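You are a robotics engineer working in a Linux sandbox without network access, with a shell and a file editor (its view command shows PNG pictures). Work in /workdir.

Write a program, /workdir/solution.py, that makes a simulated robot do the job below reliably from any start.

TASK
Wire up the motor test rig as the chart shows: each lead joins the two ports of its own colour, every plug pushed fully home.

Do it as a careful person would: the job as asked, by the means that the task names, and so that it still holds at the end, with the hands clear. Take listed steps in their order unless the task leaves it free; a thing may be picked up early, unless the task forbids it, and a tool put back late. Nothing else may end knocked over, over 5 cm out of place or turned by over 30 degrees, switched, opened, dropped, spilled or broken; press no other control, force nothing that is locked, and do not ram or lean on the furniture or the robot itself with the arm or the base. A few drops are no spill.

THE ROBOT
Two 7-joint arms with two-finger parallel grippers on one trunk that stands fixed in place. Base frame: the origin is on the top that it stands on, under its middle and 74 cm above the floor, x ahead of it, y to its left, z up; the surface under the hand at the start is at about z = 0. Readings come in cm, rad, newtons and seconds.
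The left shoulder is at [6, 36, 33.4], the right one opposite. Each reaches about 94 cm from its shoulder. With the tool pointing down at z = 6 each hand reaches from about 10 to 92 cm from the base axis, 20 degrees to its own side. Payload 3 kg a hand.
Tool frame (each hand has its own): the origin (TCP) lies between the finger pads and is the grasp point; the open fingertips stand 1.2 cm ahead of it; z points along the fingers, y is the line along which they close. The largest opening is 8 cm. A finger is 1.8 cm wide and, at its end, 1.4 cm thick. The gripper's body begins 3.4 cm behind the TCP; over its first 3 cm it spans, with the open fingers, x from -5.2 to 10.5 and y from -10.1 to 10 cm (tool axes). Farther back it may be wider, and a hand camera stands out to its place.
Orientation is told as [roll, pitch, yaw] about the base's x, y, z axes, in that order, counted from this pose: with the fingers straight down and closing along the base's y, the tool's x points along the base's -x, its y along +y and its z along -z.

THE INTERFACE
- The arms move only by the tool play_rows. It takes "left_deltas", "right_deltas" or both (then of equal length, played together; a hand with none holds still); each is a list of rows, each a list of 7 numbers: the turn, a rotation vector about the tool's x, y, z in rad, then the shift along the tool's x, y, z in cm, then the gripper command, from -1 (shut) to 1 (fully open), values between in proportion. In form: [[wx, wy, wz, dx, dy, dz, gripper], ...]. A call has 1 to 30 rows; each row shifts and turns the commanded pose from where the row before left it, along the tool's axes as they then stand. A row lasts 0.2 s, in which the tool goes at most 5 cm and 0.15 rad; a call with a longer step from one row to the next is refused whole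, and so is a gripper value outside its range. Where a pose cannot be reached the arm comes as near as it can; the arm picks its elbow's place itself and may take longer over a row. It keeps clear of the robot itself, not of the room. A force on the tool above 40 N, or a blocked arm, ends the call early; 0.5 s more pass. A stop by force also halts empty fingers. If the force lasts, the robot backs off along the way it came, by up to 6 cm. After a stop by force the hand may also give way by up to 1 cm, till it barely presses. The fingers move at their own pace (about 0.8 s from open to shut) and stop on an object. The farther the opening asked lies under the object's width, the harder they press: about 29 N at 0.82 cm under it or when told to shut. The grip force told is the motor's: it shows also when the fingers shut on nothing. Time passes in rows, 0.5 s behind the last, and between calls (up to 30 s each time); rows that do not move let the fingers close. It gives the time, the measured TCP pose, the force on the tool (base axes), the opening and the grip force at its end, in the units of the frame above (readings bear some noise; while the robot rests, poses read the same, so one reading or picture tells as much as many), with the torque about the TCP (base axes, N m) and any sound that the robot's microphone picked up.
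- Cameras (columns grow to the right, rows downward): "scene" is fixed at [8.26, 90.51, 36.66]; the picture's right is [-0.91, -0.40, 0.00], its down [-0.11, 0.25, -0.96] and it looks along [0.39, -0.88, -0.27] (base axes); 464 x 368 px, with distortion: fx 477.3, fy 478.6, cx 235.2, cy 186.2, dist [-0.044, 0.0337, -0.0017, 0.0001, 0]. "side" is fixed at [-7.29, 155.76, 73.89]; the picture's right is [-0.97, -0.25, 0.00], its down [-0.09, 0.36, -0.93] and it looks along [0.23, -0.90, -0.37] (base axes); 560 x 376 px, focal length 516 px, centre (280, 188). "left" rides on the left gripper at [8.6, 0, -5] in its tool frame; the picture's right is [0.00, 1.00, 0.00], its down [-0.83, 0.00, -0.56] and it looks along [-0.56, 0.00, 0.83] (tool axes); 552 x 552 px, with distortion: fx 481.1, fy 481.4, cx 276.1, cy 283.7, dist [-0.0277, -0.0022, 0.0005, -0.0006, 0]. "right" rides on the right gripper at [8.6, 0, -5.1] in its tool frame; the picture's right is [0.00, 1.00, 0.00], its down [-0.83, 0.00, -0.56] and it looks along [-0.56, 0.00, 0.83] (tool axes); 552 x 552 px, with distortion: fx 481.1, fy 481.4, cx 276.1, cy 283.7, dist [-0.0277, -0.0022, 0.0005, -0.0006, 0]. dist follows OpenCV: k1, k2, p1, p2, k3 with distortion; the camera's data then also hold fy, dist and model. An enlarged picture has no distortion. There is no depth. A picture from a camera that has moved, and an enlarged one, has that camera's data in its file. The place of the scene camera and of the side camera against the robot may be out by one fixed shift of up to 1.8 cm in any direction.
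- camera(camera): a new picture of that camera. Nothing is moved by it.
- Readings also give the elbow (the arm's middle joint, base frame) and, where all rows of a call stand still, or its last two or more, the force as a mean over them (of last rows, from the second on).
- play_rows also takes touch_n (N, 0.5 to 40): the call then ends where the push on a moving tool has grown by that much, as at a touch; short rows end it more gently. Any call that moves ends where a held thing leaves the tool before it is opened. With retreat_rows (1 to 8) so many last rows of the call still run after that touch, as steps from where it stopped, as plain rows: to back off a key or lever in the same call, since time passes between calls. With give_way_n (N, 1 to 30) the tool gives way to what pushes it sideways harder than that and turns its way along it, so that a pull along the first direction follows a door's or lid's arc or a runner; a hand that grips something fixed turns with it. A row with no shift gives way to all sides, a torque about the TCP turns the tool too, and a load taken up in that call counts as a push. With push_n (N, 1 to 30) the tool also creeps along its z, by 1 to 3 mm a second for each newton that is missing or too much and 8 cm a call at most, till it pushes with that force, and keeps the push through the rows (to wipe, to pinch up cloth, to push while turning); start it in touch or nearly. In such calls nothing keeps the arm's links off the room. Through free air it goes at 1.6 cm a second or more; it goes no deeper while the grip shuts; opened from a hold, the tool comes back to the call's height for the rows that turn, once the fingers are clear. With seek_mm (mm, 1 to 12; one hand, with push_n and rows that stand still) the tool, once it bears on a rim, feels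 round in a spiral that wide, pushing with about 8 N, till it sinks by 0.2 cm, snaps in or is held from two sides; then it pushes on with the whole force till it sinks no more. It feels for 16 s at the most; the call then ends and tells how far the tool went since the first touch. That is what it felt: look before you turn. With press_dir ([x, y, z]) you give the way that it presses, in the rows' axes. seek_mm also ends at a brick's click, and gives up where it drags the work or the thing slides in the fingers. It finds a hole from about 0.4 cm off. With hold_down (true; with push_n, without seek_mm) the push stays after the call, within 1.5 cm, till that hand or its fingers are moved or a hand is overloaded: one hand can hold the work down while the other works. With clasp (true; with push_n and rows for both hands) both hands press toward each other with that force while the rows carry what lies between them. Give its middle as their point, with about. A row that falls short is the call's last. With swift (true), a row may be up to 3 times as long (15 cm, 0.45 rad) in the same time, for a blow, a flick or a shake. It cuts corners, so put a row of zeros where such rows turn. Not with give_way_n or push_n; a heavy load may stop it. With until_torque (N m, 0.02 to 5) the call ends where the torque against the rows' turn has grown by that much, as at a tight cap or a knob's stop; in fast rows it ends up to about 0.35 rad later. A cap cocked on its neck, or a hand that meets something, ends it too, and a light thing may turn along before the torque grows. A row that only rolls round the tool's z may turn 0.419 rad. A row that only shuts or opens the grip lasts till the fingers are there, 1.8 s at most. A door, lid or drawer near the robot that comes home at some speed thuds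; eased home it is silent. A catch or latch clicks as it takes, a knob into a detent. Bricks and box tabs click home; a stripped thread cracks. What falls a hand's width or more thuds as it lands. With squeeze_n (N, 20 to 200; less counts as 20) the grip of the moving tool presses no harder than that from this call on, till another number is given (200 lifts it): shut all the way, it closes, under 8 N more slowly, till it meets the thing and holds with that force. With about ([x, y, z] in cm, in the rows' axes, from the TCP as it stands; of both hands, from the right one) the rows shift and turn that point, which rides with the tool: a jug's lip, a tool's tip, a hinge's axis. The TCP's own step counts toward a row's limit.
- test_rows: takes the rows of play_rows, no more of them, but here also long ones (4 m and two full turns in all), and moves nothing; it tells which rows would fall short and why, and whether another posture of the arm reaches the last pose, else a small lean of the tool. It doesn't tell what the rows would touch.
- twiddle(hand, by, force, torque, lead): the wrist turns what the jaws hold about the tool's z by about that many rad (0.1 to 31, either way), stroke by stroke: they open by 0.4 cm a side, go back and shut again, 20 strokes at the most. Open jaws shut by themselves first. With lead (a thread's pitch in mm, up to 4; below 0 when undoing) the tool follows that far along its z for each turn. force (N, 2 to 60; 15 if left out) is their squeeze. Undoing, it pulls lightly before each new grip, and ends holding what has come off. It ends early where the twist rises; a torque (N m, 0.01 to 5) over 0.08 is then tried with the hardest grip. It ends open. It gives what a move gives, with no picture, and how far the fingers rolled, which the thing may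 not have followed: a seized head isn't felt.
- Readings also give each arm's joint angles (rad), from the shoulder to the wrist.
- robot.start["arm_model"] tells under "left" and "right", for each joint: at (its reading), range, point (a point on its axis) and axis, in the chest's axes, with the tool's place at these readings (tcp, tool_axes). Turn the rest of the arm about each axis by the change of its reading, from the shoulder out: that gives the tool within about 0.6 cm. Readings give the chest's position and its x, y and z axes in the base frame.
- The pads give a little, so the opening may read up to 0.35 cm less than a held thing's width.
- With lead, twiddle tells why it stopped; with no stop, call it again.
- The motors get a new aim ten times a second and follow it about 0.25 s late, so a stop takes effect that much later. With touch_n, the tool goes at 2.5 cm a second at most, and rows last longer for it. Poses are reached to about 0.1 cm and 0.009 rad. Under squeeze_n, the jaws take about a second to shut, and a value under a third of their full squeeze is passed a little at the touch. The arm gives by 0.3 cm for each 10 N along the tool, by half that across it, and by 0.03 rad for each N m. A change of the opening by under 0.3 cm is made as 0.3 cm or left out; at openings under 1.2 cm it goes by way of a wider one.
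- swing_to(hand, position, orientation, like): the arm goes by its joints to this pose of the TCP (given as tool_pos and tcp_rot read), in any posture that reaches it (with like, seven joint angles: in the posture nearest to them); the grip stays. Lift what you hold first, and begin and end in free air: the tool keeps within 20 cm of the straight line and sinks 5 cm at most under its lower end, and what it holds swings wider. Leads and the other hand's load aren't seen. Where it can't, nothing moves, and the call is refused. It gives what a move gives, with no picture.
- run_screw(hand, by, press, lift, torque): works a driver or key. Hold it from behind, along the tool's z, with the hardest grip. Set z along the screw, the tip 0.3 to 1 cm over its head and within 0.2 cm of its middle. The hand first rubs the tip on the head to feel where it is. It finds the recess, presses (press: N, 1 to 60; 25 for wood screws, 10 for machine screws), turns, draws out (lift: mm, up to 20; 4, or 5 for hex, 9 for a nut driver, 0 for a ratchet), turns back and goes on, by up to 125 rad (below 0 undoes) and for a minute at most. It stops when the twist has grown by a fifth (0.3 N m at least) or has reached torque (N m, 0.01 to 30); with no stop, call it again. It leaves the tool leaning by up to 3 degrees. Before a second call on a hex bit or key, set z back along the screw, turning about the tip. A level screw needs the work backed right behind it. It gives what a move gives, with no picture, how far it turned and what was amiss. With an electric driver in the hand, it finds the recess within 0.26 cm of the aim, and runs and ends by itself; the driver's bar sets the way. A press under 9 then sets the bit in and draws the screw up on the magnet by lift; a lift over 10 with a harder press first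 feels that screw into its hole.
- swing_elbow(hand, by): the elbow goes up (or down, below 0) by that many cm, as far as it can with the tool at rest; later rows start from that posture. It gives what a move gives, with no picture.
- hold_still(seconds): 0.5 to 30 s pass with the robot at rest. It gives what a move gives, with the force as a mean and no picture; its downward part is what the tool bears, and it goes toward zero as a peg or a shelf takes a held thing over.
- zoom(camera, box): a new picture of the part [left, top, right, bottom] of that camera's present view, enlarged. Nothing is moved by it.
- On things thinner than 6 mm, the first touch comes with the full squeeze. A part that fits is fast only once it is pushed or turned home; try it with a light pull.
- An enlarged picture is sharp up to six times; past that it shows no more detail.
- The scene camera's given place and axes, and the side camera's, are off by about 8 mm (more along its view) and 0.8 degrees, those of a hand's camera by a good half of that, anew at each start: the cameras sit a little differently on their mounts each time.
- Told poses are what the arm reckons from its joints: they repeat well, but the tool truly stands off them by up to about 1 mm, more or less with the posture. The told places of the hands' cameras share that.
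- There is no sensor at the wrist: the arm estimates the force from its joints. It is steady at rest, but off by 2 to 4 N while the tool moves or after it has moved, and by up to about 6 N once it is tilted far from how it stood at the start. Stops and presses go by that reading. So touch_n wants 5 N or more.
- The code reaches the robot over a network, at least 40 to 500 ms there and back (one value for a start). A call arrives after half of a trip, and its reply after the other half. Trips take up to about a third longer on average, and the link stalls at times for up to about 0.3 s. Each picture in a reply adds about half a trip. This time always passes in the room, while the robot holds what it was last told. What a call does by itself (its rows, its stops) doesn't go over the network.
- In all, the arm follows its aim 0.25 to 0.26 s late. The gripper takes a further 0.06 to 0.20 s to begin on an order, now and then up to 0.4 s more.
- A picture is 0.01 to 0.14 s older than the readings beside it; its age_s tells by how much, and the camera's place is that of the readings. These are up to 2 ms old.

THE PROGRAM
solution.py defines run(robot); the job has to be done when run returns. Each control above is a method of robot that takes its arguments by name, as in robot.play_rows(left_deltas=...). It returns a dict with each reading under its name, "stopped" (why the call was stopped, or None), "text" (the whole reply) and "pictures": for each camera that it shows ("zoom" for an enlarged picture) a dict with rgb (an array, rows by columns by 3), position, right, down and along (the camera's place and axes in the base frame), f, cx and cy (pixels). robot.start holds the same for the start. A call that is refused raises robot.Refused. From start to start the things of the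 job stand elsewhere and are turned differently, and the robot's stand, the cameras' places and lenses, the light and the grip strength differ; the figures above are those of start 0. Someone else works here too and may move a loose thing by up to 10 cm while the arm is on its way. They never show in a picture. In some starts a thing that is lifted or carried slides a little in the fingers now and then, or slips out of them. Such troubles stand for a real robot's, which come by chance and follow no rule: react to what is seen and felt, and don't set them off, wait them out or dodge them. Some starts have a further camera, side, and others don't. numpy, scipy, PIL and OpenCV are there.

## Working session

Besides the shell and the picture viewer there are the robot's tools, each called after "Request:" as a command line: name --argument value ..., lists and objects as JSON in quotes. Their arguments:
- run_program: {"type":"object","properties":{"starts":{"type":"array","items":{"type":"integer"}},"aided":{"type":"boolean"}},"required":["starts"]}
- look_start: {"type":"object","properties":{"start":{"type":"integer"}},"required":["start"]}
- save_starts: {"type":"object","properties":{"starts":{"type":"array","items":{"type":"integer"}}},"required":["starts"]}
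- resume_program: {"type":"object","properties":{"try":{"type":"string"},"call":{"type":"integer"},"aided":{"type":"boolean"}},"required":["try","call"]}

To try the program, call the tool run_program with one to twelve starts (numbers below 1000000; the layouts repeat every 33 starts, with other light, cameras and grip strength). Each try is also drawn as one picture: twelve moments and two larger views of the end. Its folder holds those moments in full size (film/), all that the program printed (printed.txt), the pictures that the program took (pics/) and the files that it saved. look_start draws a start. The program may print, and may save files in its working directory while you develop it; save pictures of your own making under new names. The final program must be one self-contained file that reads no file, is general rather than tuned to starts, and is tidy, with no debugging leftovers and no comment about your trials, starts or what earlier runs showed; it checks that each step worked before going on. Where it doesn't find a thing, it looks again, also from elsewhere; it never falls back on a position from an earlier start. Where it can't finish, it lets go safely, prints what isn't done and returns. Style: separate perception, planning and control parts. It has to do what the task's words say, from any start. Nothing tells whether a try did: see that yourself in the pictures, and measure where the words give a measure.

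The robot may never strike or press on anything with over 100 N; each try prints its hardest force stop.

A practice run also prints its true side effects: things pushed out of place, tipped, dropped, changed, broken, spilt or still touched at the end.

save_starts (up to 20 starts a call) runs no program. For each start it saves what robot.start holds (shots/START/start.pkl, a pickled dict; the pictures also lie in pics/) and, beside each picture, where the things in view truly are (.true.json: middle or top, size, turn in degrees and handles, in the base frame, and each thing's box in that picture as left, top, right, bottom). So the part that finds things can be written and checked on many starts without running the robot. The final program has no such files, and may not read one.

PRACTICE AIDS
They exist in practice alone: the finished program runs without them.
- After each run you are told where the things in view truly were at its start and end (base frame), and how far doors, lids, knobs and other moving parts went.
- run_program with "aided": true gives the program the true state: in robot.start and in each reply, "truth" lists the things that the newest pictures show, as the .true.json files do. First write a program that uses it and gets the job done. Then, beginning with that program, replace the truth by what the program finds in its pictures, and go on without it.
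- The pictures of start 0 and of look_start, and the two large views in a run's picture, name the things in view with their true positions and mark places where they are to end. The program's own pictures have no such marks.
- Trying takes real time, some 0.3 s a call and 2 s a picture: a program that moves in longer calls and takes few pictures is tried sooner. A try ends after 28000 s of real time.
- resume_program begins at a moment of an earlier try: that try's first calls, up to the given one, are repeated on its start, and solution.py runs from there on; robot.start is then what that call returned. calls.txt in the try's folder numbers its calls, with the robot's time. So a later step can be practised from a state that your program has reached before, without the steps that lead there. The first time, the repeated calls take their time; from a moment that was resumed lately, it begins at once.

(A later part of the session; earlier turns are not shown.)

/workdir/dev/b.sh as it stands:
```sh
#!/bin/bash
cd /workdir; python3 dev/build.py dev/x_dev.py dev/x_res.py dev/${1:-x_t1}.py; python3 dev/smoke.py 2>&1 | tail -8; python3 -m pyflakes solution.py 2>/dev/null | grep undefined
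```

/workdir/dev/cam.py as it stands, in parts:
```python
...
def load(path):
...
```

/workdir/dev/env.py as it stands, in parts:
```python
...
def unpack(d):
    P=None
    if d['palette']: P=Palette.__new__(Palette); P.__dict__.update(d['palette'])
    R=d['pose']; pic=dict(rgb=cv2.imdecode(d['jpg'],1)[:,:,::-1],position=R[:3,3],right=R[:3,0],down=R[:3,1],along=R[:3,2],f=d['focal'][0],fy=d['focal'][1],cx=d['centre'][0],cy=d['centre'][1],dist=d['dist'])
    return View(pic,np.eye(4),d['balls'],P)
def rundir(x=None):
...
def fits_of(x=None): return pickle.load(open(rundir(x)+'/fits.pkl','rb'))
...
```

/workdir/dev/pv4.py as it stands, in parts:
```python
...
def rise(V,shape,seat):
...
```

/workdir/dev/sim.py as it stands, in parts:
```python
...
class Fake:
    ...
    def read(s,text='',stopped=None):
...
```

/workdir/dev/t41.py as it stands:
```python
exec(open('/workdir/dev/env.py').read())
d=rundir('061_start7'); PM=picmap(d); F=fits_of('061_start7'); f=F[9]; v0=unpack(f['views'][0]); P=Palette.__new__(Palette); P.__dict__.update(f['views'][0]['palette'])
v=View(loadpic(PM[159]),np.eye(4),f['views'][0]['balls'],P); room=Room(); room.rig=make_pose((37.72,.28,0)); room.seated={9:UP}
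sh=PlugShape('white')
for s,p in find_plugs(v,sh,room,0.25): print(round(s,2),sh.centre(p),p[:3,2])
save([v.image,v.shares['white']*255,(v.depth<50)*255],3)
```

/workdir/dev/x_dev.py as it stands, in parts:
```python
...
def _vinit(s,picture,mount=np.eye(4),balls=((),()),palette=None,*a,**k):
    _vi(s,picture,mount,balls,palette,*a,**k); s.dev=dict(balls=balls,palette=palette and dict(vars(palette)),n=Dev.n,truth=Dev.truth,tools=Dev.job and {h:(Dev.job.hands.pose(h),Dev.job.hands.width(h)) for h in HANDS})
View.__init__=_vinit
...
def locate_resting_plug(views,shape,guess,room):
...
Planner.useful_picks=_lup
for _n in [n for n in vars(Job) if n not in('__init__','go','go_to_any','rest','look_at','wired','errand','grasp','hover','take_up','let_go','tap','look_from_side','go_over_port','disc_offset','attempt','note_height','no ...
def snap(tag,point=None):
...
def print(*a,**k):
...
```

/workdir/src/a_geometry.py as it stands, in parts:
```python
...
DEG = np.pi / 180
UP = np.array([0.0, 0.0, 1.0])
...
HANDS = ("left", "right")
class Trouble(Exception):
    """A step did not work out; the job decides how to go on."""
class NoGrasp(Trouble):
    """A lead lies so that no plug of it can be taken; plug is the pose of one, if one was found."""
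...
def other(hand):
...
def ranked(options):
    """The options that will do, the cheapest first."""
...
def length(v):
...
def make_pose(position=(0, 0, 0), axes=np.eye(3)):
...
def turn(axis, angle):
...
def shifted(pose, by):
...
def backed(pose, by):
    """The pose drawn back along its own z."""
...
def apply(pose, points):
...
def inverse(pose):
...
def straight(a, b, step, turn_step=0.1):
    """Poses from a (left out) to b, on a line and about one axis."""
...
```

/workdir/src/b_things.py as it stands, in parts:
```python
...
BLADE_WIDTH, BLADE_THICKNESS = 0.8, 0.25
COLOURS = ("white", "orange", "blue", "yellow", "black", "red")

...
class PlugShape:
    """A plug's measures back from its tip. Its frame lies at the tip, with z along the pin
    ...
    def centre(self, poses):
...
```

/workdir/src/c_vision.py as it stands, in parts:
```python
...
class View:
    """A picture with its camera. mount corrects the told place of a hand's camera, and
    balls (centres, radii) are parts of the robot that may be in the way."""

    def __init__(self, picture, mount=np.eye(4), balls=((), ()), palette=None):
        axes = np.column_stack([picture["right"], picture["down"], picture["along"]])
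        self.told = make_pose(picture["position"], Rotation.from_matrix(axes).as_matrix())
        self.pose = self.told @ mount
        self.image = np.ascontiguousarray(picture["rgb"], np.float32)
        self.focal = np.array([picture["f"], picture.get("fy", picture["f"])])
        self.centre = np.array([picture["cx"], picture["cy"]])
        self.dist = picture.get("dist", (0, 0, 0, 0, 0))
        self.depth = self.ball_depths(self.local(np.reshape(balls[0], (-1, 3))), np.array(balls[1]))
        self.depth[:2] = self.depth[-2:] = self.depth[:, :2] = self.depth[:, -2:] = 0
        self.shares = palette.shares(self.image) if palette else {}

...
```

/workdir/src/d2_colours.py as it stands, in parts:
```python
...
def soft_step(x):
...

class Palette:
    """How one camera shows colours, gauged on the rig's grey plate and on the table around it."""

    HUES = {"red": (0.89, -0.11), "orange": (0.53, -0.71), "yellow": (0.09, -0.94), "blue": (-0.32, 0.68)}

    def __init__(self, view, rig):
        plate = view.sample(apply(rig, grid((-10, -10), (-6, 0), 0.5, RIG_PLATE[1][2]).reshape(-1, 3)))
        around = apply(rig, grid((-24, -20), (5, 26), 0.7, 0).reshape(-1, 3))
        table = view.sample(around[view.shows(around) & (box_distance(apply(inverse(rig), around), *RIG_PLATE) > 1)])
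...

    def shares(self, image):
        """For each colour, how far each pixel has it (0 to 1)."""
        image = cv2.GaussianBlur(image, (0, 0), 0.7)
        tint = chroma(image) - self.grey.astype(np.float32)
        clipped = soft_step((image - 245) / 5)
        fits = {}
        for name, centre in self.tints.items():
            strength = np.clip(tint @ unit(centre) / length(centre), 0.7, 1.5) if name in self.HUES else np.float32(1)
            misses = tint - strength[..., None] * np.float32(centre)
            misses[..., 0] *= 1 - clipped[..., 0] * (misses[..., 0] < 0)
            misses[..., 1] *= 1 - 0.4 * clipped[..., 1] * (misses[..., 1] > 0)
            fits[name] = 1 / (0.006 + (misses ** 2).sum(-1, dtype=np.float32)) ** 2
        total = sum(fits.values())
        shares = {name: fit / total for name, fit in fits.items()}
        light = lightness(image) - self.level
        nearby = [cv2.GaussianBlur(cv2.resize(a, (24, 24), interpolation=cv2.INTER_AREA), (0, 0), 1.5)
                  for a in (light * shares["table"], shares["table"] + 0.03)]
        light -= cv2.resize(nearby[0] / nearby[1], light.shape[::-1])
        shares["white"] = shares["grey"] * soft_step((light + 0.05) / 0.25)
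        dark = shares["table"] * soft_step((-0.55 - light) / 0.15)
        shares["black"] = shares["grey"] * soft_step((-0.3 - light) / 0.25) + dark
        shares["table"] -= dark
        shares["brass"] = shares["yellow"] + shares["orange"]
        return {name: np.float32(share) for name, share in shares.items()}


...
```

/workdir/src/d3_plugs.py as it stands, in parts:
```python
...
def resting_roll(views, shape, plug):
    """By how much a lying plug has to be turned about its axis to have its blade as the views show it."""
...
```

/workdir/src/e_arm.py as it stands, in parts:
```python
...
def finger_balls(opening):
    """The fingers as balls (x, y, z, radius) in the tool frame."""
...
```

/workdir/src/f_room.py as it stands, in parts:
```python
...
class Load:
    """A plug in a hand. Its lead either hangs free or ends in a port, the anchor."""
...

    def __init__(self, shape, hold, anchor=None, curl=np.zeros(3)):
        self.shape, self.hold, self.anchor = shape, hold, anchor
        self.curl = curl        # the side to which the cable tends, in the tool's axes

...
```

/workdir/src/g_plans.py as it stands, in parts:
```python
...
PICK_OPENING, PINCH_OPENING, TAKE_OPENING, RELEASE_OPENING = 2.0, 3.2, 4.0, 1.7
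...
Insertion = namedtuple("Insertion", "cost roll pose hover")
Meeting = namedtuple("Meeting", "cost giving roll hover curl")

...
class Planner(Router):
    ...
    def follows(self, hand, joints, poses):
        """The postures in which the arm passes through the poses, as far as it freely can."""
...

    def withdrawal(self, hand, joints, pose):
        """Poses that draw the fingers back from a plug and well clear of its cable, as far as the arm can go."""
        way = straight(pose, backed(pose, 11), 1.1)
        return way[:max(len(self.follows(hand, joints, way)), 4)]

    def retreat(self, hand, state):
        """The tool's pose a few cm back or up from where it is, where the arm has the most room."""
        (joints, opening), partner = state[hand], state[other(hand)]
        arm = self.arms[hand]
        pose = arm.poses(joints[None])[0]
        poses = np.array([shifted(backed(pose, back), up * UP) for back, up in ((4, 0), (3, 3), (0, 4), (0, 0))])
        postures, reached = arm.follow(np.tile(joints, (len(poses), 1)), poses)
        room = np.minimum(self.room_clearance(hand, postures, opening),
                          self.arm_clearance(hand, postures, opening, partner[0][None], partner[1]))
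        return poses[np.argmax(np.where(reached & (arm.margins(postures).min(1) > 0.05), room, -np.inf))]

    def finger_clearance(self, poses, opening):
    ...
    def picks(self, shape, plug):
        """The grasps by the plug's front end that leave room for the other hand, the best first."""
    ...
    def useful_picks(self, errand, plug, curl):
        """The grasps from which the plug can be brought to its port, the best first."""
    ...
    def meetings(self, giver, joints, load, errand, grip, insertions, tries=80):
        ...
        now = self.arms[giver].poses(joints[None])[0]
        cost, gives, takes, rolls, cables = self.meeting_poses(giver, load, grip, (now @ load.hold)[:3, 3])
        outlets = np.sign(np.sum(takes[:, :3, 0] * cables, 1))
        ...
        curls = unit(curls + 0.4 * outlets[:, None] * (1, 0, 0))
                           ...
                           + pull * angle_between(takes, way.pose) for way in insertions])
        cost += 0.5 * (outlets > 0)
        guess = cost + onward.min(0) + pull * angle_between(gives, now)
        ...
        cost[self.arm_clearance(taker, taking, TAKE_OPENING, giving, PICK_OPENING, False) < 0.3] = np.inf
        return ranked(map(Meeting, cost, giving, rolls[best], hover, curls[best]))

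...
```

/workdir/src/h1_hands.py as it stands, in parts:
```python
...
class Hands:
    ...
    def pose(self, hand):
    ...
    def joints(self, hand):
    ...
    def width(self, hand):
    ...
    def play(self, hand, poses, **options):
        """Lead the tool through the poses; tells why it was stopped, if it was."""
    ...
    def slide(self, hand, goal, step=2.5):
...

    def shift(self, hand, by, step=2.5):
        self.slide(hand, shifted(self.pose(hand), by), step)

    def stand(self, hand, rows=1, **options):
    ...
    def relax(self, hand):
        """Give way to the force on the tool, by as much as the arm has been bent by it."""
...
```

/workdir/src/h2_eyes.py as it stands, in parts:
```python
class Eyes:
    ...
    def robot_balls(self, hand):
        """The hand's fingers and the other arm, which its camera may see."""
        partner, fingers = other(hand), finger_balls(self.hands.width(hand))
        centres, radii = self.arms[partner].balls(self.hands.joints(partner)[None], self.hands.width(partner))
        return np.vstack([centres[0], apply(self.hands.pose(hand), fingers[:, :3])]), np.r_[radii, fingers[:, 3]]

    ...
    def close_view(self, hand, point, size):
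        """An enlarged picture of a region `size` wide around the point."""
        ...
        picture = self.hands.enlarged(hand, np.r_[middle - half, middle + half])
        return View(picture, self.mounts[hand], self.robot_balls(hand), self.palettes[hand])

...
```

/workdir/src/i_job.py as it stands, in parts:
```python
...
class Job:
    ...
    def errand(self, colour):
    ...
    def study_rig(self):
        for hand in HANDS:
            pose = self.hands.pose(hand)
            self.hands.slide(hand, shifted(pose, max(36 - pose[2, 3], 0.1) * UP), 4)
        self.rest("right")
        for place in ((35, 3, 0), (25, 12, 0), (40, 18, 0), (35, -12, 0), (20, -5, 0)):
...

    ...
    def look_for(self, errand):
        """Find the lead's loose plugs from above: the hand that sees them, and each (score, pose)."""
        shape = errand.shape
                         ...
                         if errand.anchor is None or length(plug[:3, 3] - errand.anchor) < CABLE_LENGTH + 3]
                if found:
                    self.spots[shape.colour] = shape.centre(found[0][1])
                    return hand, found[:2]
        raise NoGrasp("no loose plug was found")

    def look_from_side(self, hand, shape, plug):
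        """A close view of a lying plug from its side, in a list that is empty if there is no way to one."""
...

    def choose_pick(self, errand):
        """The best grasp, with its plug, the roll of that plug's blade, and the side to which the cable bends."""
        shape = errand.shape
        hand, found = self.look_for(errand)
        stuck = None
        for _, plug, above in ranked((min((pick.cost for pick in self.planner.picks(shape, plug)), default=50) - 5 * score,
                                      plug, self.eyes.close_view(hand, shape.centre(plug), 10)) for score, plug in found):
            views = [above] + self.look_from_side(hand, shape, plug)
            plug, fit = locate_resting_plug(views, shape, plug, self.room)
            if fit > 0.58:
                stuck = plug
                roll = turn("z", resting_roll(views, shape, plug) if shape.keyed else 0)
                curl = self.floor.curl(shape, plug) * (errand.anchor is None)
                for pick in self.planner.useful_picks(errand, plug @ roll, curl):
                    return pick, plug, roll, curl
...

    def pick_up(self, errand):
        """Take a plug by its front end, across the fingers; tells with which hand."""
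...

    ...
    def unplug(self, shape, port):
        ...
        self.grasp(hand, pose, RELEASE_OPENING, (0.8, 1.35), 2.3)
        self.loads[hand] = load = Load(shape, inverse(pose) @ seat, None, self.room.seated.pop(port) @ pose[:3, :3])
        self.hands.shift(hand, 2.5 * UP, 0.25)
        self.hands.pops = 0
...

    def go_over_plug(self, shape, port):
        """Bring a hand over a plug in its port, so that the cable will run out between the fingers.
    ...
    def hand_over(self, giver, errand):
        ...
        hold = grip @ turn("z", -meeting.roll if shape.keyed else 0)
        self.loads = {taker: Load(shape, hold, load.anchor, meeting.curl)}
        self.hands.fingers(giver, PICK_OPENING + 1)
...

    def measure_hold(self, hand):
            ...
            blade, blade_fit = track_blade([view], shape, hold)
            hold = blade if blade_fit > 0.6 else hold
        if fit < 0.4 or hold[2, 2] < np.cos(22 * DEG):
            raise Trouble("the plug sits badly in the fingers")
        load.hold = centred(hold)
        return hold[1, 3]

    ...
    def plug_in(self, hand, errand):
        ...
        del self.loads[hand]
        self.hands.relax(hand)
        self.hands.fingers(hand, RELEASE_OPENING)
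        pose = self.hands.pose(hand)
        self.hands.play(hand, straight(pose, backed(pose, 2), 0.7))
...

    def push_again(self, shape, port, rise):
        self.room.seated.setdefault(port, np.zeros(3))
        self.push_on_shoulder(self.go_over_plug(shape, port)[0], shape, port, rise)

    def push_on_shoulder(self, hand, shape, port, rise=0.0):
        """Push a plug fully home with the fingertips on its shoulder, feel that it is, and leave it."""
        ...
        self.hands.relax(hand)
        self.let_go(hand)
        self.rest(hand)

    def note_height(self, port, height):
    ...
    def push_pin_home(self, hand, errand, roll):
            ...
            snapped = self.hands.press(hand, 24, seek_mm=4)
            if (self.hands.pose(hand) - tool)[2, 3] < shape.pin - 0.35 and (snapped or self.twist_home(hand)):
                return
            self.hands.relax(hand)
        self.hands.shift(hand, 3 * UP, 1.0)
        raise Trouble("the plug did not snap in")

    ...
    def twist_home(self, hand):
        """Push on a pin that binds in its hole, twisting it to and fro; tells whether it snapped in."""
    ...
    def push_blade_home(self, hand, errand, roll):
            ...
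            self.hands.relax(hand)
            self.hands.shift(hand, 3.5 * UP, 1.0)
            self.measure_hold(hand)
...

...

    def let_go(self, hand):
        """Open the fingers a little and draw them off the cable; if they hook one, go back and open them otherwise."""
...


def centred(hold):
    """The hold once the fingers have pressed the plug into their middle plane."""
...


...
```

View /workdir/dev/a.png

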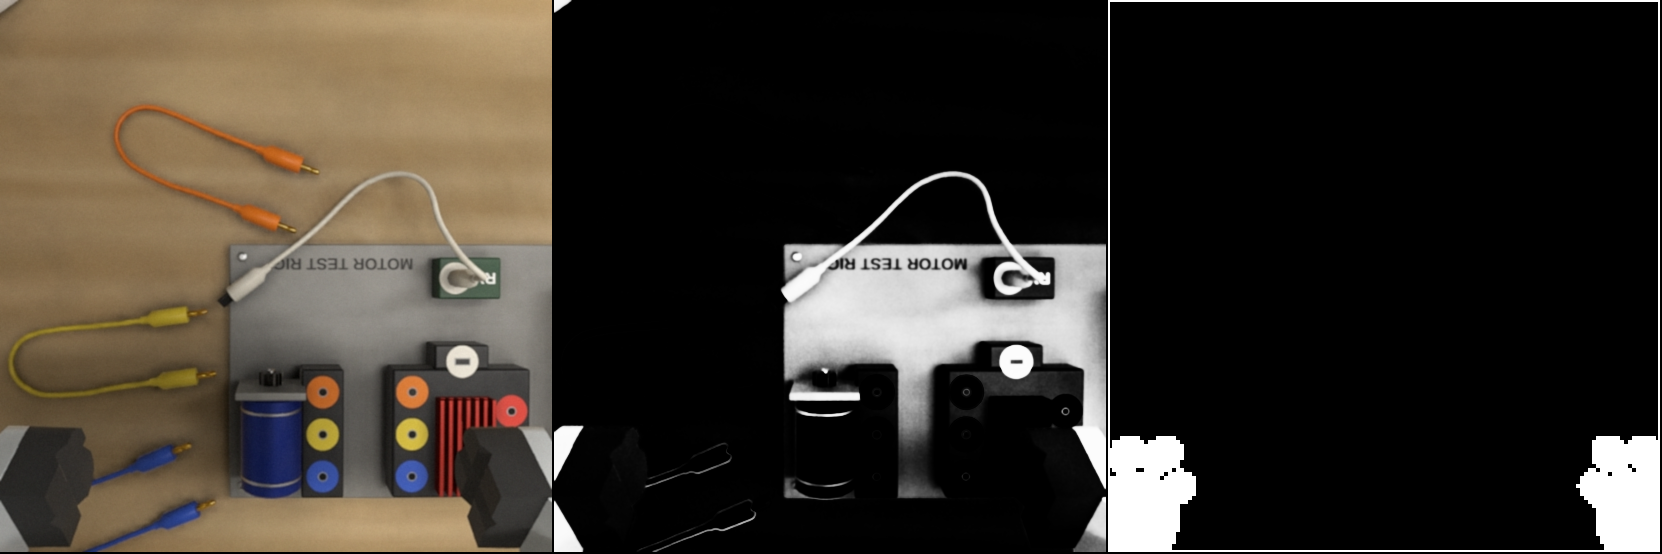

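```bash
cd /workdir && grep -n "shares" src/d1_rig.py; grep -n -A8 "^def straight\|^def backed" src/a_geometry.py; python3 - <<'E'
import re
def sub(path,a,b,n=1):
    s=open(path).read(); assert s.count(a)>=1,(path,a); assert n!=1 or s.count(a)==1,(path,a,s.count(a)); open(path,'w').write(s.replace(a,b))
B,C,D2,F,G,H2,I=('src/'+n+'.py' for n in 'b_things c_vision d2_colours f_room g_plans h2_eyes i_job'.split())
sub(B,'COLOURS = ("white", "orange", "blue", "yellow", "black", "red")','COLOURS = ("blue", "yellow", "orange", "white", "red", "black")     # so each lead leans over filled ports')
# white on light grey
sub(C,'''balls (centres, radii) are parts of the robot that may be in the way."""

    def __init__(self, picture, mount=np.eye(4), balls=((), ()), palette=None):''','''balls (centres, radii) are parts of the robot that may be in the way. It shows about span cm across."""

    def __init__(self, picture, mount=np.eye(4), balls=((), ()), palette=None, span=42):''')
sub(C,'palette.shares(self.image) if','palette.shares(self.image, span) if')
sub(D2,'''    def shares(self, image):
        """For each colour, how far each pixel has it (0 to 1)."""''','''    def shares(self, image, span):
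        """For each colour, how far each pixel has it (0 to 1). On a light grey, white has to be lighter still."""''')
sub(D2,'''        shares["white"] = shares["grey"] * soft_step((light + 0.05) / 0.25)
''','''        white = shares["grey"] * soft_step((light + 0.05) / 0.25)
        outshone = soft_step((surroundings(light, span) + 0.13 - light) / 0.07)
        shares["white"] = white * (1 - outshone * np.minimum(2 * surroundings(white, span), 1))
''')
sub(D2,'''class Palette:''','''def surroundings(image, span):
    """The median over some 3.5 cm around each pixel of an image that is span cm across."""
    cells = cv2.resize(np.float32(image), (max(round(span / 0.7), 5),) * 2, interpolation=cv2.INTER_AREA)
    return cv2.resize(cv2.medianBlur(cells, 5), image.shape[::-1])


class Palette:''')
sub(H2,'''        return View(picture, self.mounts[hand], self.robot_balls(hand), self.palettes[hand])''','''        return View(picture, self.mounts[hand], self.robot_balls(hand), self.palettes[hand], size)''')
sub(H2,'''        partner, fingers = other(hand), finger_balls(self.hands.width(hand))
''','''        partner, width = other(hand), self.hands.width(hand)
        fingers = finger_balls(width) + (0, 0, 0, 0.3 * (width > 5))
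''')
# outlet
sub(F,'''curl=np.zeros(3)):
        self.shape, self.hold, self.anchor = shape, hold, anchor
        self.curl = curl        # the side to which the cable tends, in the tool's axes''','''curl=np.zeros(3), outlet=0):
        self.shape, self.hold, self.anchor = shape, hold, anchor
        self.curl = curl        # the side to which the cable tends, in the tool's axes
        self.outlet = outlet    # the sign of the tool's x where the cable comes out from between the fingers''')
sub(G,'"cost giving roll hover curl")','"cost giving roll hover curl outlet")')
sub(G,'hover, curls[best]))','hover, curls[best], outlets[best]))')
sub(G,'cost += 0.5 * (outlets > 0)','cost += (outlets > 0) * (4 if load.shape.keyed else 0.7)        # there the cable may hang before the camera')
s=open(G).read(); a=s.index('    def withdrawal('); b=s.index('    def retreat(')
s=s[:a]+'''    def withdrawal(self, hand, joints, pose, outlet):
        """The opening and the poses with which fingers that have just left a plug get clear of all cables.

        A cable may lie on the top of a pad, so they open wide and step back from the outlet before they rise."""
        for opening, aside in itertools.product((5.5, 3.5, RELEASE_OPENING), (3, 1.5, 0)):
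            corner = pose @ make_pose((-outlet * aside, 0, 0))
            way = np.concatenate([straight(pose, corner, 1), straight(corner, backed(corner, 9), 1.1)])
            reach = len(self.follows(hand, joints, way))
            if reach > len(way) - 4 and self.finger_clearance(way, opening).min() > 0.1:
                break
        return opening, way[:max(reach, 4)]

'''+s[b:]
open(G,'w').write(s)
s=open(I).read(); a=s.index('    def let_go('); b=s.index('def centred(')
s=s[:a]+'''    def let_go(self, hand, outlet=0):
        """Open the fingers a little, and draw them off the plug and its cable."""
        if self.hands.opening[hand] > 5 or np.abs(self.hands.joints(hand) - self.planner.rests[hand]).max() < 0.1:
            return
        self.hands.fingers(hand, max(self.hands.opening[hand], RELEASE_OPENING))
        self.hands.back(hand, 2.2)
        opening, way = self.planner.withdrawal(hand, self.hands.joints(hand), self.hands.pose(hand), outlet)
        self.hands.fingers(hand, opening)
        self.hands.play(hand, way)
        self.hands.fingers(hand, 6)


'''+s[b:]
open(I,'w').write(s)
sub('src/h1_hands.py','''    def shift(self, hand, by, step=2.5):
        self.slide(hand, shifted(self.pose(hand), by), step)
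''','''    def shift(self, hand, by, step=1.0):
        """Move the tool by so much, as far as it goes."""
        self.play(hand, straight(self.pose(hand), shifted(self.pose(hand), by), step))

    def back(self, hand, distance):
        self.shift(hand, -distance * self.pose(hand)[:3, 2])
''')
sub(I,'''        pose = self.hands.pose(hand)
        self.hands.play(hand, straight(pose, backed(pose, 2), 0.7))
        self.push_on_shoulder(hand, shape, errand.port)''','''        self.hands.back(hand, 2)
        self.push_on_shoulder(hand, shape, errand.port, load.outlet)''')
sub(I,'''        self.push_on_shoulder(self.go_over_plug(shape, port)[0], shape, port, rise)

    def push_on_shoulder(self, hand, shape, port, rise=0.0):''','''        hand = self.go_over_plug(shape, port)[0]
        self.push_on_shoulder(hand, shape, port, np.sign(self.room.seated[port] @ self.hands.pose(hand)[:3, 0]), rise)

    def push_on_shoulder(self, hand, shape, port, outlet, rise=0.0):''')
sub(I,'''        self.hands.relax(hand)
        self.let_go(hand)
''','''        self.hands.relax(hand)
        self.let_go(hand, outlet)
''')
sub(I,'''                    break
            self.let_go(hand)
''','''                    break
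            self.let_go(hand, load.outlet)
''')
sub(I,'Load(shape, hold, load.anchor, meeting.curl)}','Load(shape, hold, load.anchor, meeting.curl, meeting.outlet)}')
sub(I,'''        self.loads[hand] = load = Load(shape, inverse(pose) @ seat, None, self.room.seated.pop(port) @ pose[:3, :3])
''','''        curl = self.room.seated.pop(port) @ pose[:3, :3]
        self.loads[hand] = load = Load(shape, inverse(pose) @ seat, None, curl, np.sign(curl[0]))
''')
sub(I,'self.hands.shift(hand, 3 * UP, 1.0)','self.hands.shift(hand, 3 * UP)')
sub(I,'self.hands.shift(hand, 3.5 * UP, 1.0)','self.hands.shift(hand, 3.5 * UP)')
# looking again
sub(I,'''        """Find the lead's loose plugs from above: the hand that sees them, and each (score, pose)."""''','''        """Look for the lead's loose plugs from one place after another. Each time that there seem to be
        some, gives the hand that sees them and each (score, pose)."""''')
sub(I,'''                if found:
                    self.spots[shape.colour] = shape.centre(found[0][1])
                    return hand, found[:2]
        raise NoGrasp("no loose plug was found")
''','''                if found:
                    yield hand, found[:2]
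''')
s=open(I).read(); a=s.index('        hand, found = self.look_for(errand)'); b=s.index('    def pick_up(')
s=s[:a]+'''        stuck = None
        for plug, views in self.loose_plugs(errand):
            stuck, self.spots[shape.colour] = plug, shape.centre(plug)
            roll = turn("z", resting_roll(views, shape, plug) if shape.keyed else 0)
            curl = self.floor.curl(shape, plug) * (errand.anchor is None)
            for pick in self.planner.useful_picks(errand, plug @ roll, curl):
                return pick, plug, roll, curl
        raise NoGrasp("no loose plug was found" if stuck is None else "no plug can be taken where it lies", stuck)

'''+s[b:]
a=s.index('    def choose_pick(')
s=s[:a]+'''    def loose_plugs(self, errand):
        """The lead's loose plugs that a closer look confirms, the handiest first, each with its views."""
        shape, confirmed = errand.shape, False
        for hand, found in self.look_for(errand):
            found = ranked((min((pick.cost for pick in self.planner.picks(shape, plug)), default=50) - 5 * score,
                            plug, self.eyes.close_view(hand, shape.centre(plug), 10)) for score, plug in found)
            for _, plug, above in found:
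                views = [above] + self.look_from_side(hand, shape, plug)
                plug, fit = locate_resting_plug(views, shape, plug, self.room)
                if fit > 0.58:
                    confirmed = True
                    yield plug, views
            if confirmed:
                return

'''+s[a:]
open(I,'w').write(s)
# holds
sub(I,'''            hold = blade if blade_fit > 0.6 else hold
        if fit < 0.4 or hold[2, 2] < np.cos(22 * DEG):
            raise Trouble("the plug sits badly in the fingers")
''','''            hold, fit = (blade, blade_fit) if blade_fit > 0.6 else (hold, fit)
        hold = hold if fit > 0.4 else load.hold
        if fit < 0.25 or hold[2, 2] < np.cos(22 * DEG):
            raise Trouble("the plug sits badly in the fingers")
''')
sub(I,'''            if (self.hands.pose(hand) - tool)[2, 3] < shape.pin - 0.35 and (snapped or self.twist_home(hand)):
                return
''','''            *astray, height = (self.hands.pose(hand) - tool)[:3, 3]
            if height < shape.pin - 0.35 and (snapped or length(np.array(astray)) < 0.35 and self.twist_home(hand)):
                return
''')
sub('dev/x_dev.py',"'attempt','note_height'","'attempt','loose_plugs','look_for','note_height'")
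sub('dev/x_dev.py',"s.dev=dict(balls=balls,","s.dev=dict(span=(a or (42,))[0],balls=balls,")
sub('dev/env.py',"d['balls'],P)","d['balls'],P,d.get('span',42))")
E
python3 dev/t41.py; grep -n "sank\|seek_mm" runs/061_start*/log.txt | sed 's/.*seek_mm.: 4} //' | sed 's/[0-9.]\+/N/g' | sort | uniq -c | sort -rn | cut -c1-200
```

```text
20:    bare = cv2.blur((2 * floor.shares["table"] - 1) * floor.seen, (2, 2))[::2, ::2]
85:def backed(pose, by):
86-    """The pose drawn back along its own z."""
87-    return shifted(pose, -by * pose[..., :3, 2])
88-
89-
90-def apply(pose, points):
91-    return np.asarray(points, float) @ np.swapaxes(pose[..., :3, :3], -1, -2) + (
92-        pose[..., None, :3, 3] if np.ndim(points) > 1 else pose[..., :3, 3])
93-
--
103:def straight(a, b, step, turn_step=0.1):
104-    """Poses from a (left out) to b, on a line and about one axis."""
105-    spin = Rotation.from_matrix(b[:3, :3] @ a[:3, :3].T).as_rotvec()
106-    shift = b[:3, 3] - a[:3, 3]
107-    count = int(np.ceil(max(length(shift) / step, length(spin) / turn_step, 1e-3)))
108-    return np.array([make_pose(a[:3, 3] + s * shift, Rotation.from_rotvec(s * spin).as_matrix() @ a[:3, :3])
109-                     for s in np.arange(1, count + 1) / count])
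110-
111-
0.91 [ 27.66 -10.69   1.1 ] [ 0.6 -0.8  0. ]
0.55 [ 38.21 -27.34   0.6 ] [-0.17  0.99  0.  ]
0.47 [38.07  9.63  1.1 ] [-0.01 -1.    0.  ]
0.3 [22.15  2.5   0.6 ] [-0.94 -0.33  0.  ]
0.3 [21.4  -3.38  0.6 ] [-0.68  0.74  0.  ]
     74 it sank and bears again, or is held from two sides heard: snap
     42 it sank and bears again, or is held from two sides 
     15  
      6 the force on the tool passed its limit at N N (the readings are from after the stop) 
```

View /workdir/dev/a.png

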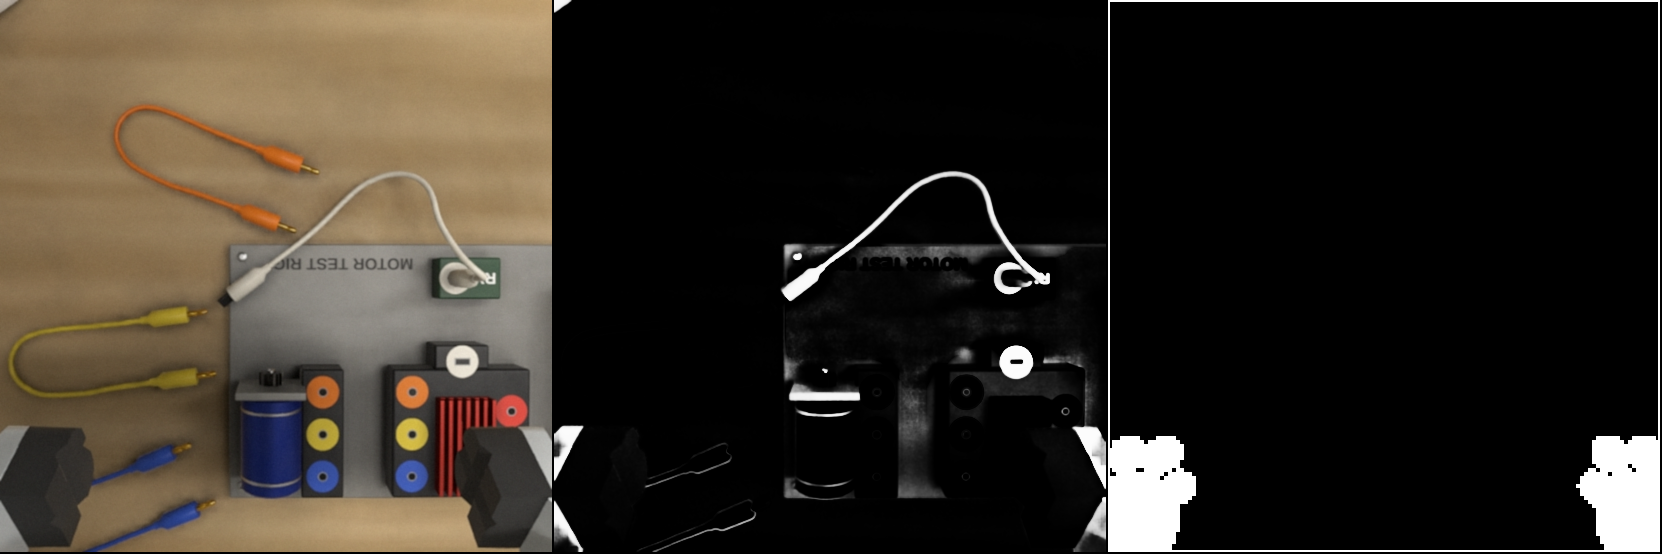

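```bash
cd /workdir && cat > dev/ins.py <<'E'
import re,sys,glob
tot=[0,0,0]
for f in sorted(glob.glob(f'/workdir/runs/{sys.argv[1]}/log.txt')):
    cur=None; out=[]
    for l in open(f):
        if l.startswith('> push_pin_home'): cur=dict(name=l.split()[3],seq=[],hand=l.split()[2][0]); out.append(cur)
        elif l.startswith(('> push_on','TROUBLE')): cur=None
        elif cur is not None:
            if 'fit' in l and 'hold' in l: m=re.search(r'tip \[(.*?)\] tilt \[\s*(\S+)',l); cur['tip']=[float(x) for x in m[1].split()]; cur['tilt']=m[2].rstrip('.'); cur['fit']=l.split()[-1]
            m=re.match(r'\s+#(\d+) t\d+ play . \[(.*?)\]',l)
            if m:
                p=[float(x) for x in m[2].split()]
                if 'push_n' in l:
                    h=p[2]-cur['p'][2]+.4+1.38; k='S' if 'seek' in l else 'T'; d=((p[0]-cur['p'][0])**2+(p[1]-cur['p'][1])**2)**.5
                    cur['seq'].append((f"#{m[1]} z{cur['tip'][2]:.1f} t{cur['tilt']} f{cur['fit']} " if k=='S' else '')+f"{k}{h:.2f}"+(f' d{d:.2f}' if k=='S' else '')+('!' if 'snap' in l else '')+('F' if 'limit' in l else '')+('-' if k=='S' and 'sank' not in l else ''))
                else: cur['p']=p
    for c in out:
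        k=0 if c['seq'] and '!' in c['seq'][0] else 1 if len(c['seq'])>1 and '!' in c['seq'][1] and c['seq'][1][0]=='T' else 2; tot[k]+=1
        if k>=int(sys.argv[2]): print(f.split('/')[-2],c['name'],c['hand'],' | '.join(c['seq'])[:230])
print(tot)
E
python3 dev/ins.py '061*' 1
```

```text
061_start1 red>10 r #796 z3.4 t14 f0.72 S0.24 d0.59 | T-0.21 | T-0.62F
061_start1 red>10 r #887 z3.7 t2 f0.88 S0.70 d0.13 | T0.41 | T0.34 | #895 z3.4 t6 f0.9 S-0.12 d0.24!
061_start12 blue>3 r #390 z3.8 t2 f0.79 S0.67 d0.07 | T0.35 | T0.31 | #398 z3.8 t2 f0.87 S0.42 d0.10 | T-0.24!
061_start12 yellow>4 r #506 z3.6 t7 f0.73 S0.69 d0.35 | T0.11!
061_start12 black>6 r #611 z3.7 t6 f0.84 S0.67 d0.03 | T0.39 | T0.13 | #619 z3.6 t9 f0.89 S0.25 d0.10 | T-0.11!
061_start14 orange>2 r #281 z3.6 t5 f0.87 S0.99 d0.09F- | T0.99F | T0.97F | #289 z3.7 t6 f0.89 S0.91 d0.08F- | T0.95F | T0.99F | #297 z3.6 t7 f0.85 S0.12 d0.16!
061_start14 blue>3 l #457 z3.7 t-0 f0.86 S0.88 d0.06 | T0.61 | T0.35 | #465 z3.5 t2 f0.87 S0.38 d0.08!
061_start14 yellow>4 r #573 z4.1 t-3 f0.83 S0.83 d0.09- | T-0.01!
061_start14 black>11 r #629 z3.8 t0 f0.89 S0.78 d0.04 | T0.48 | T0.37 | #637 z3.6 t4 f0.82 S-0.00 d0.05!
061_start14 red>10 l #740 z4.3 t2 f0.91 S0.13 d0.08 | T-0.25 | T-0.27 | #748 z3.8 t3 f0.91 S-0.06 d0.16!
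061_start14 red>7 l #801 z3.4 t6 f0.66 S1.21 d0.08 | #807 z3.6 t0 f0.88 S0.57 d0.04 | T0.14!
061_start15 orange>2 r #359 z3.8 t1 f0.83 S0.68 d0.10 | T0.37 | T-0.24!
061_start15 yellow>4 r #623 z3.7 t4 f0.83 S0.17 d0.13F- | T0.11 | T0.11 | #631 z3.6 t9 f0.79 S0.61 d0.05 | T0.28 | T0.28 | #639 z3.6 t10 f0.71 S0.19 d0.18 | T0.15 | T0.14 | #647 z3.6 t13 f0.67 S0.26 d0.13 | T0.21 | T0.21 | #655 z3.6 t16 f0.76 S0.17 d0.1
061_start15 red>10 r #1259 z3.7 t0 f0.85 S0.61 d0.06 | T0.34 | T0.24 | #1267 z3.5 t-0 f0.67 S0.21 d0.25 | T-0.15!
061_start15 red>10 r #1457 z3.6 t6 f0.83 S0.43 d0.07 | T-0.27!
061_start3 blue>0 r #524 z4.0 t-10 f0.5 S-1.27 d0.45 | T-1.32 | T-1.32F | #532 z3.7 t-6 f0.56 S-1.06 d0.97- | T-1.05 | T-1.05 | #540 z3.5 t-4 f0.55 S-0.84 d0.38F- | T-0.85F | T-0.85F | #548 z3.4 t-2 f0.56 S-0.70 d0.12F- | T-0.71F | T-0.76F | #556 z3.
061_start3 blue>3 l #1729 z3.8 t3 f0.79 S0.30 d0.04 | T0.03 | T0.01 | #1737 z3.6 t6 f0.82 S0.17 d0.08 | T0.09 | T0.08 | #1745 z3.6 t2 f0.85 S1.17 d0.09- | #1751 z3.6 t9 f0.89 S1.21 d0.13- | #1757 z3.4 t13 f0.82 S1.11 d0.13-
061_start4 blue>0 r #589 z4.3 t-4 f0.85 S0.79 d0.52- | T-0.86 | T-1.49
061_start4 red>7 l #1152 z3.5 t6 f0.81 S1.38 d0.34- | #1158 z3.6 t-2 f0.62 S1.18 d0.12- | #1164 z3.4 t-13 f0.65 S1.26 d0.20- | #1170 z3.3 t-6 f0.53 S1.09 d0.26- | #1176 z3.3 t-9 f0.58 S1.14 d0.46-
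061_start4 red>7 l #1287 z3.6 t4 f0.89 S1.51 d0.11- | #1293 z3.8 t3 f0.61 S-0.54 d1.23 | T-0.89 | T-0.89 | #1301 z3.9 t2 f0.41 S-0.19 d0.64- | T-0.24 | T-0.25 | #1309 z3.9 t-4 f0.44 S-0.93 d0.94 | T-1.06 | T-1.06 | #1317 z3.8 t-7 f0.59 S-0.72 d0.60 
061_start6 orange>5 l #296 z3.9 t3 f0.8 S1.31 d0.49- | #302 z3.8 t9 f0.65 S-0.25 d0.45 | T-0.26 | T-0.25 | #310 z3.6 t15 f0.51 S-0.73 d0.93 | T-0.74F | T-0.76 | #318 z3.5 t18 f0.48 S-0.80 d0.66 | T-0.82F | T-0.78F
061_start6 orange>5 r #383 z3.8 t0 f0.78 S0.93 d0.34 | T0.13!
061_start6 blue>3 r #613 z3.7 t-20 f0.78 S0.36 d0.16 | T0.11!
061_start6 black>6 l #877 z3.9 t-6 f0.74 S0.66 d0.04- | T-0.47!
061_start6 yellow>4 r #1218 z3.8 t-5 f0.81 S0.53 d0.18 | T0.12 | T0.01 | #1226 z3.4 t-6 f0.78 S0.64 d0.19 | T0.36 | T0.35 | #1234 z3.1 t-6 f0.88 S0.66 d0.26 | T0.58 | T0.57 | #1242 z3.2 t-14 f0.8 S0.96 d0.05 | T0.74 | T0.59 | #1250 z3.0 t-10 f0.83 S0.8
061_start6 yellow>1 l #1324 z4.3 t1 f0.85 S0.15 d0.01 | T-0.38 | T-0.43 | #1332 z4.2 t9 f0.59 S0.33 d0.40 | T0.06 | T-0.01 | #1340 z3.6 t0 f0.73 S0.32 d0.29 | T0.23 | T0.17
061_start6 red>10 r #1526 z3.5 t3 f0.78 S0.49 d0.03 | T0.21 | T0.09 | #1534 z3.3 t1 f0.82 S-0.09 d0.28!
061_start6 red>7 l #1686 z3.7 t1 f0.74 S0.74 d0.08 | T0.05 | T-0.65!
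061_start7 yellow>1 r #604 z4.3 t1 f0.73 S0.51 d0.08 | T0.15 | T-0.28!
[68, 6, 23]
```

```bash
cd /workdir && cat > dev/t42.py <<'E'
exec(open('/workdir/dev/env.py').read())
n=0
for r in ('061_start14','061_start15','061_start12'):
  for i,f in enumerate(fits_of(r)):
    if f['kind']!='hold' or f['colour']=='white': continue
    d=f['views'][0]; sh=PlugShape(f['colour'])
    h=min(HANDS,key=lambda h:d['tools'][h][0][2,3]); T=d['tools'][h][0]; W=T@f['pose']; c=apply(W,(0,0,-sh.end/2))
    t=[t for t in d['truth'] or [] if t['name']==sh.colour+' plug' and length(c-t['centre'])<2]
    if t and n<14: n+=1; print(r,i,f['n'],np.round(np.degrees(np.arccos(-W[2,2])),1),round(np.degrees(np.arctan2(W[1,2],W[0,2]))),(t[0]['centre']-c)@T[:3,:3],{k:v for k,v in t[0].items() if k not in('name','box','centre')})
E
python3 dev/t42.py
```

```text
061_start14 21 274 70.0 106 [-0.06 -0.02  0.14] {'size': [1.1, 1.1, 4.7], 'yaw': 103.0, 'tilt': 71, 'foot_top_z': [23.5, 26.1]}
061_start14 22 278 0.6 -75 [-0.09  0.07  0.11] {'size': [1.1, 1.1, 4.7], 'yaw': 120.0, 'tilt': 1, 'foot_top_z': [5.1, 9.8]}
061_start14 23 286 1.9 -46 [-0.09 -0.02  0.04] {'size': [1.1, 1.1, 4.7], 'yaw': 121.0, 'tilt': 1, 'foot_top_z': [5.0, 9.7]}
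061_start14 24 294 1.1 -22 [-0.07  0.01  0.07] {'size': [1.1, 1.1, 4.7], 'yaw': 120.0, 'tilt': 1, 'foot_top_z': [5.1, 9.8]}
061_start14 28 343 63.7 128 [-0.31 -0.02  0.3 ] {'size': [1.1, 1.1, 4.7], 'yaw': -160.0, 'tilt': 64, 'foot_top_z': [11.7, 15.2]}
061_start14 29 348 0.8 -61 [-0.27  0.02  0.29] {'size': [1.1, 1.1, 4.7], 'yaw': 121.0, 'tilt': 0, 'foot_top_z': [4.9, 9.6]}
061_start14 33 396 62.0 148 [0.15 0.02 0.11] {'size': [1.1, 1.1, 4.7], 'yaw': 92.0, 'tilt': 63, 'foot_top_z': [23.6, 27.1]}
061_start14 34 402 2.9 -10 [ 0.01 -0.08 -0.07] {'size': [1.1, 1.1, 4.7], 'yaw': -46.0, 'tilt': 1, 'foot_top_z': [5.0, 9.7]}
061_start14 38 449 41.1 -100 [ 0.1  -0.01  0.36] {'size': [1.1, 1.1, 4.7], 'yaw': -103.0, 'tilt': 40, 'foot_top_z': [9.1, 13.4]}
061_start14 39 454 0.4 107 [ 0.01 -0.07  0.2 ] {'size': [1.1, 1.1, 4.7], 'yaw': -169.0, 'tilt': 1, 'foot_top_z': [4.8, 9.5]}
061_start14 40 462 2.4 -176 [ 0.15 -0.06  0.11] {'size': [1.1, 1.1, 4.7], 'yaw': 180.0, 'tilt': 1, 'foot_top_z': [5.0, 9.7]}
061_start14 44 510 67.8 108 [ 0.08 -0.06  0.13] {'size': [1.1, 1.1, 4.7], 'yaw': 124.0, 'tilt': 69, 'foot_top_z': [25.4, 28.3]}
061_start14 45 516 2.9 -174 [-0.08 -0.02 -0.03] {'size': [1.1, 1.1, 4.7], 'yaw': -1.0, 'tilt': 0, 'foot_top_z': [5.0, 9.7]}
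061_start14 49 565 56.6 125 [ 0.01 -0.05  0.2 ] {'size': [1.1, 1.1, 4.7], 'yaw': 36.0, 'tilt': 66, 'foot_top_z': [16.7, 19.7]}
```

```bash
cd /workdir && cat > dev/t42.py <<'E'
exec(open('/workdir/dev/env.py').read())
M=[];O=[]
for r in sorted(glob.glob('runs/061*')):
  F=fits_of(r[5:]); prev=None
  for i,f in enumerate(F):
    if f['kind']!='hold' or f['colour']=='white': prev=None; continue
    d=f['views'][0]; sh=PlugShape(f['colour']); best=None
    for h in HANDS:
        T=d['tools'][h][0]; W=T@f['pose']; c=apply(W,(0,0,-sh.end/2))
        for t in d['truth'] or []:
            if t['name']==sh.colour+' plug' and length(c-t['centre'])<1.2: best=T,W,c,t
    if not best: continue
    T,W,c,t=best; tilt=lambda e:np.degrees(np.arccos(-(W@turn('y',0))[2,2])) if e==0 else np.degrees(np.arccos(-(T@turn('y',e*DEG)@f['pose'])[2,2]))
    est=np.degrees(f['pose'][0,2])
    if tilt(0)>20:
        s=tilt(1)-tilt(0)
        if abs(s)>.6: M.append((est,(min(t['tilt'],180-t['tilt'])-min(tilt(0),180-tilt(0)))/s,*((t['centre']-c)@T[:3,:3])[[0,2]],f['fits']))
    else: O.append((tilt(0),t['tilt'],est,np.degrees(f['guess'][0,2]),*((t['centre']-c)@T[:3,:3])[[0,2]],f['fits'],F[i-1]['kind']=='hold' and F[i-2]['kind']=='over'))
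M=np.array(M);O=np.array(O); print(len(M),len(O)); print('meeting est, err(true-est), dx,dz'); print(np.percentile(M,[5,25,50,75,95],axis=0))
A=O[O[:,-1]>0]; print('first over port: true tilt',np.bincount(A[:,1].astype(int))); print('est change',np.percentile(A[:,2]-A[:,3],[5,25,50,75,95])); print('dx dz',np.percentile(A[:,4:6],[5,25,50,75,95],axis=0).T)
print(np.round(A[np.abs(A[:,0]-A[:,1])>2.2][:,:7],1))
E
python3 dev/t42.py
```

```text
90 135
meeting est, err(true-est), dx,dz
[[-1.09 -1.94 -0.25 -0.04  0.74]
 [ 1.4  -0.89 -0.07  0.06  0.83]
 [ 2.52 -0.31  0.02  0.13  0.87]
 [ 3.26  0.55  0.1   0.19  0.89]
 [ 4.83  2.86  0.22  0.3   0.91]]
first over port: true tilt [19 55  8  2  3  2  0  0  0  0  1  0  0  0  1  0  0  0  0  0  0  0  0  0  1]
est change [-3.39 -0.94  0.22  1.02  3.61]
dx dz [[-0.27 -0.11 -0.03  0.04  0.12]
 [-0.03  0.04  0.1   0.16  0.32]]
[[  1.2   4.   -2.7  -3.9  -0.    0.1   0.8]
 [ 10.5   4.   13.8   3.3   0.    0.5   0.7]
 [  5.3   1.    7.4   2.   -0.    0.1   0.7]
 [  2.9   0.   -1.2   1.4  -0.1  -0.    0.7]
 [  7.6  10.   -3.3 -10.7  -0.1   0.3   0.8]
 [  3.7   1.   -0.9   2.7  -0.2   0.1   0.9]
 [  3.6   1.    5.9   2.2  -0.1  -0.    0.8]
 [  0.5   3.    4.    4.3   0.    0.2   0.9]
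 [  2.6  14.   -9.5  -6.8  -0.2   0.2   0.5]
 [  3.3   1.    0.9   4.2  -0.    0.    0.7]
 [  2.7   5.   -3.7  -1.2   0.1  -0.    0.9]
 [ 20.   24.  -20.5  -1.   -0.3   0.4   0.8]
 [  4.8   1.   -5.6  -0.8  -0.    0.1   0.7]
 [  6.    2.   -4.9   1.   -0.1   0.2   0.8]
 [  4.    1.   -0.4   3.7  -0.2   0.2   0.8]]
```

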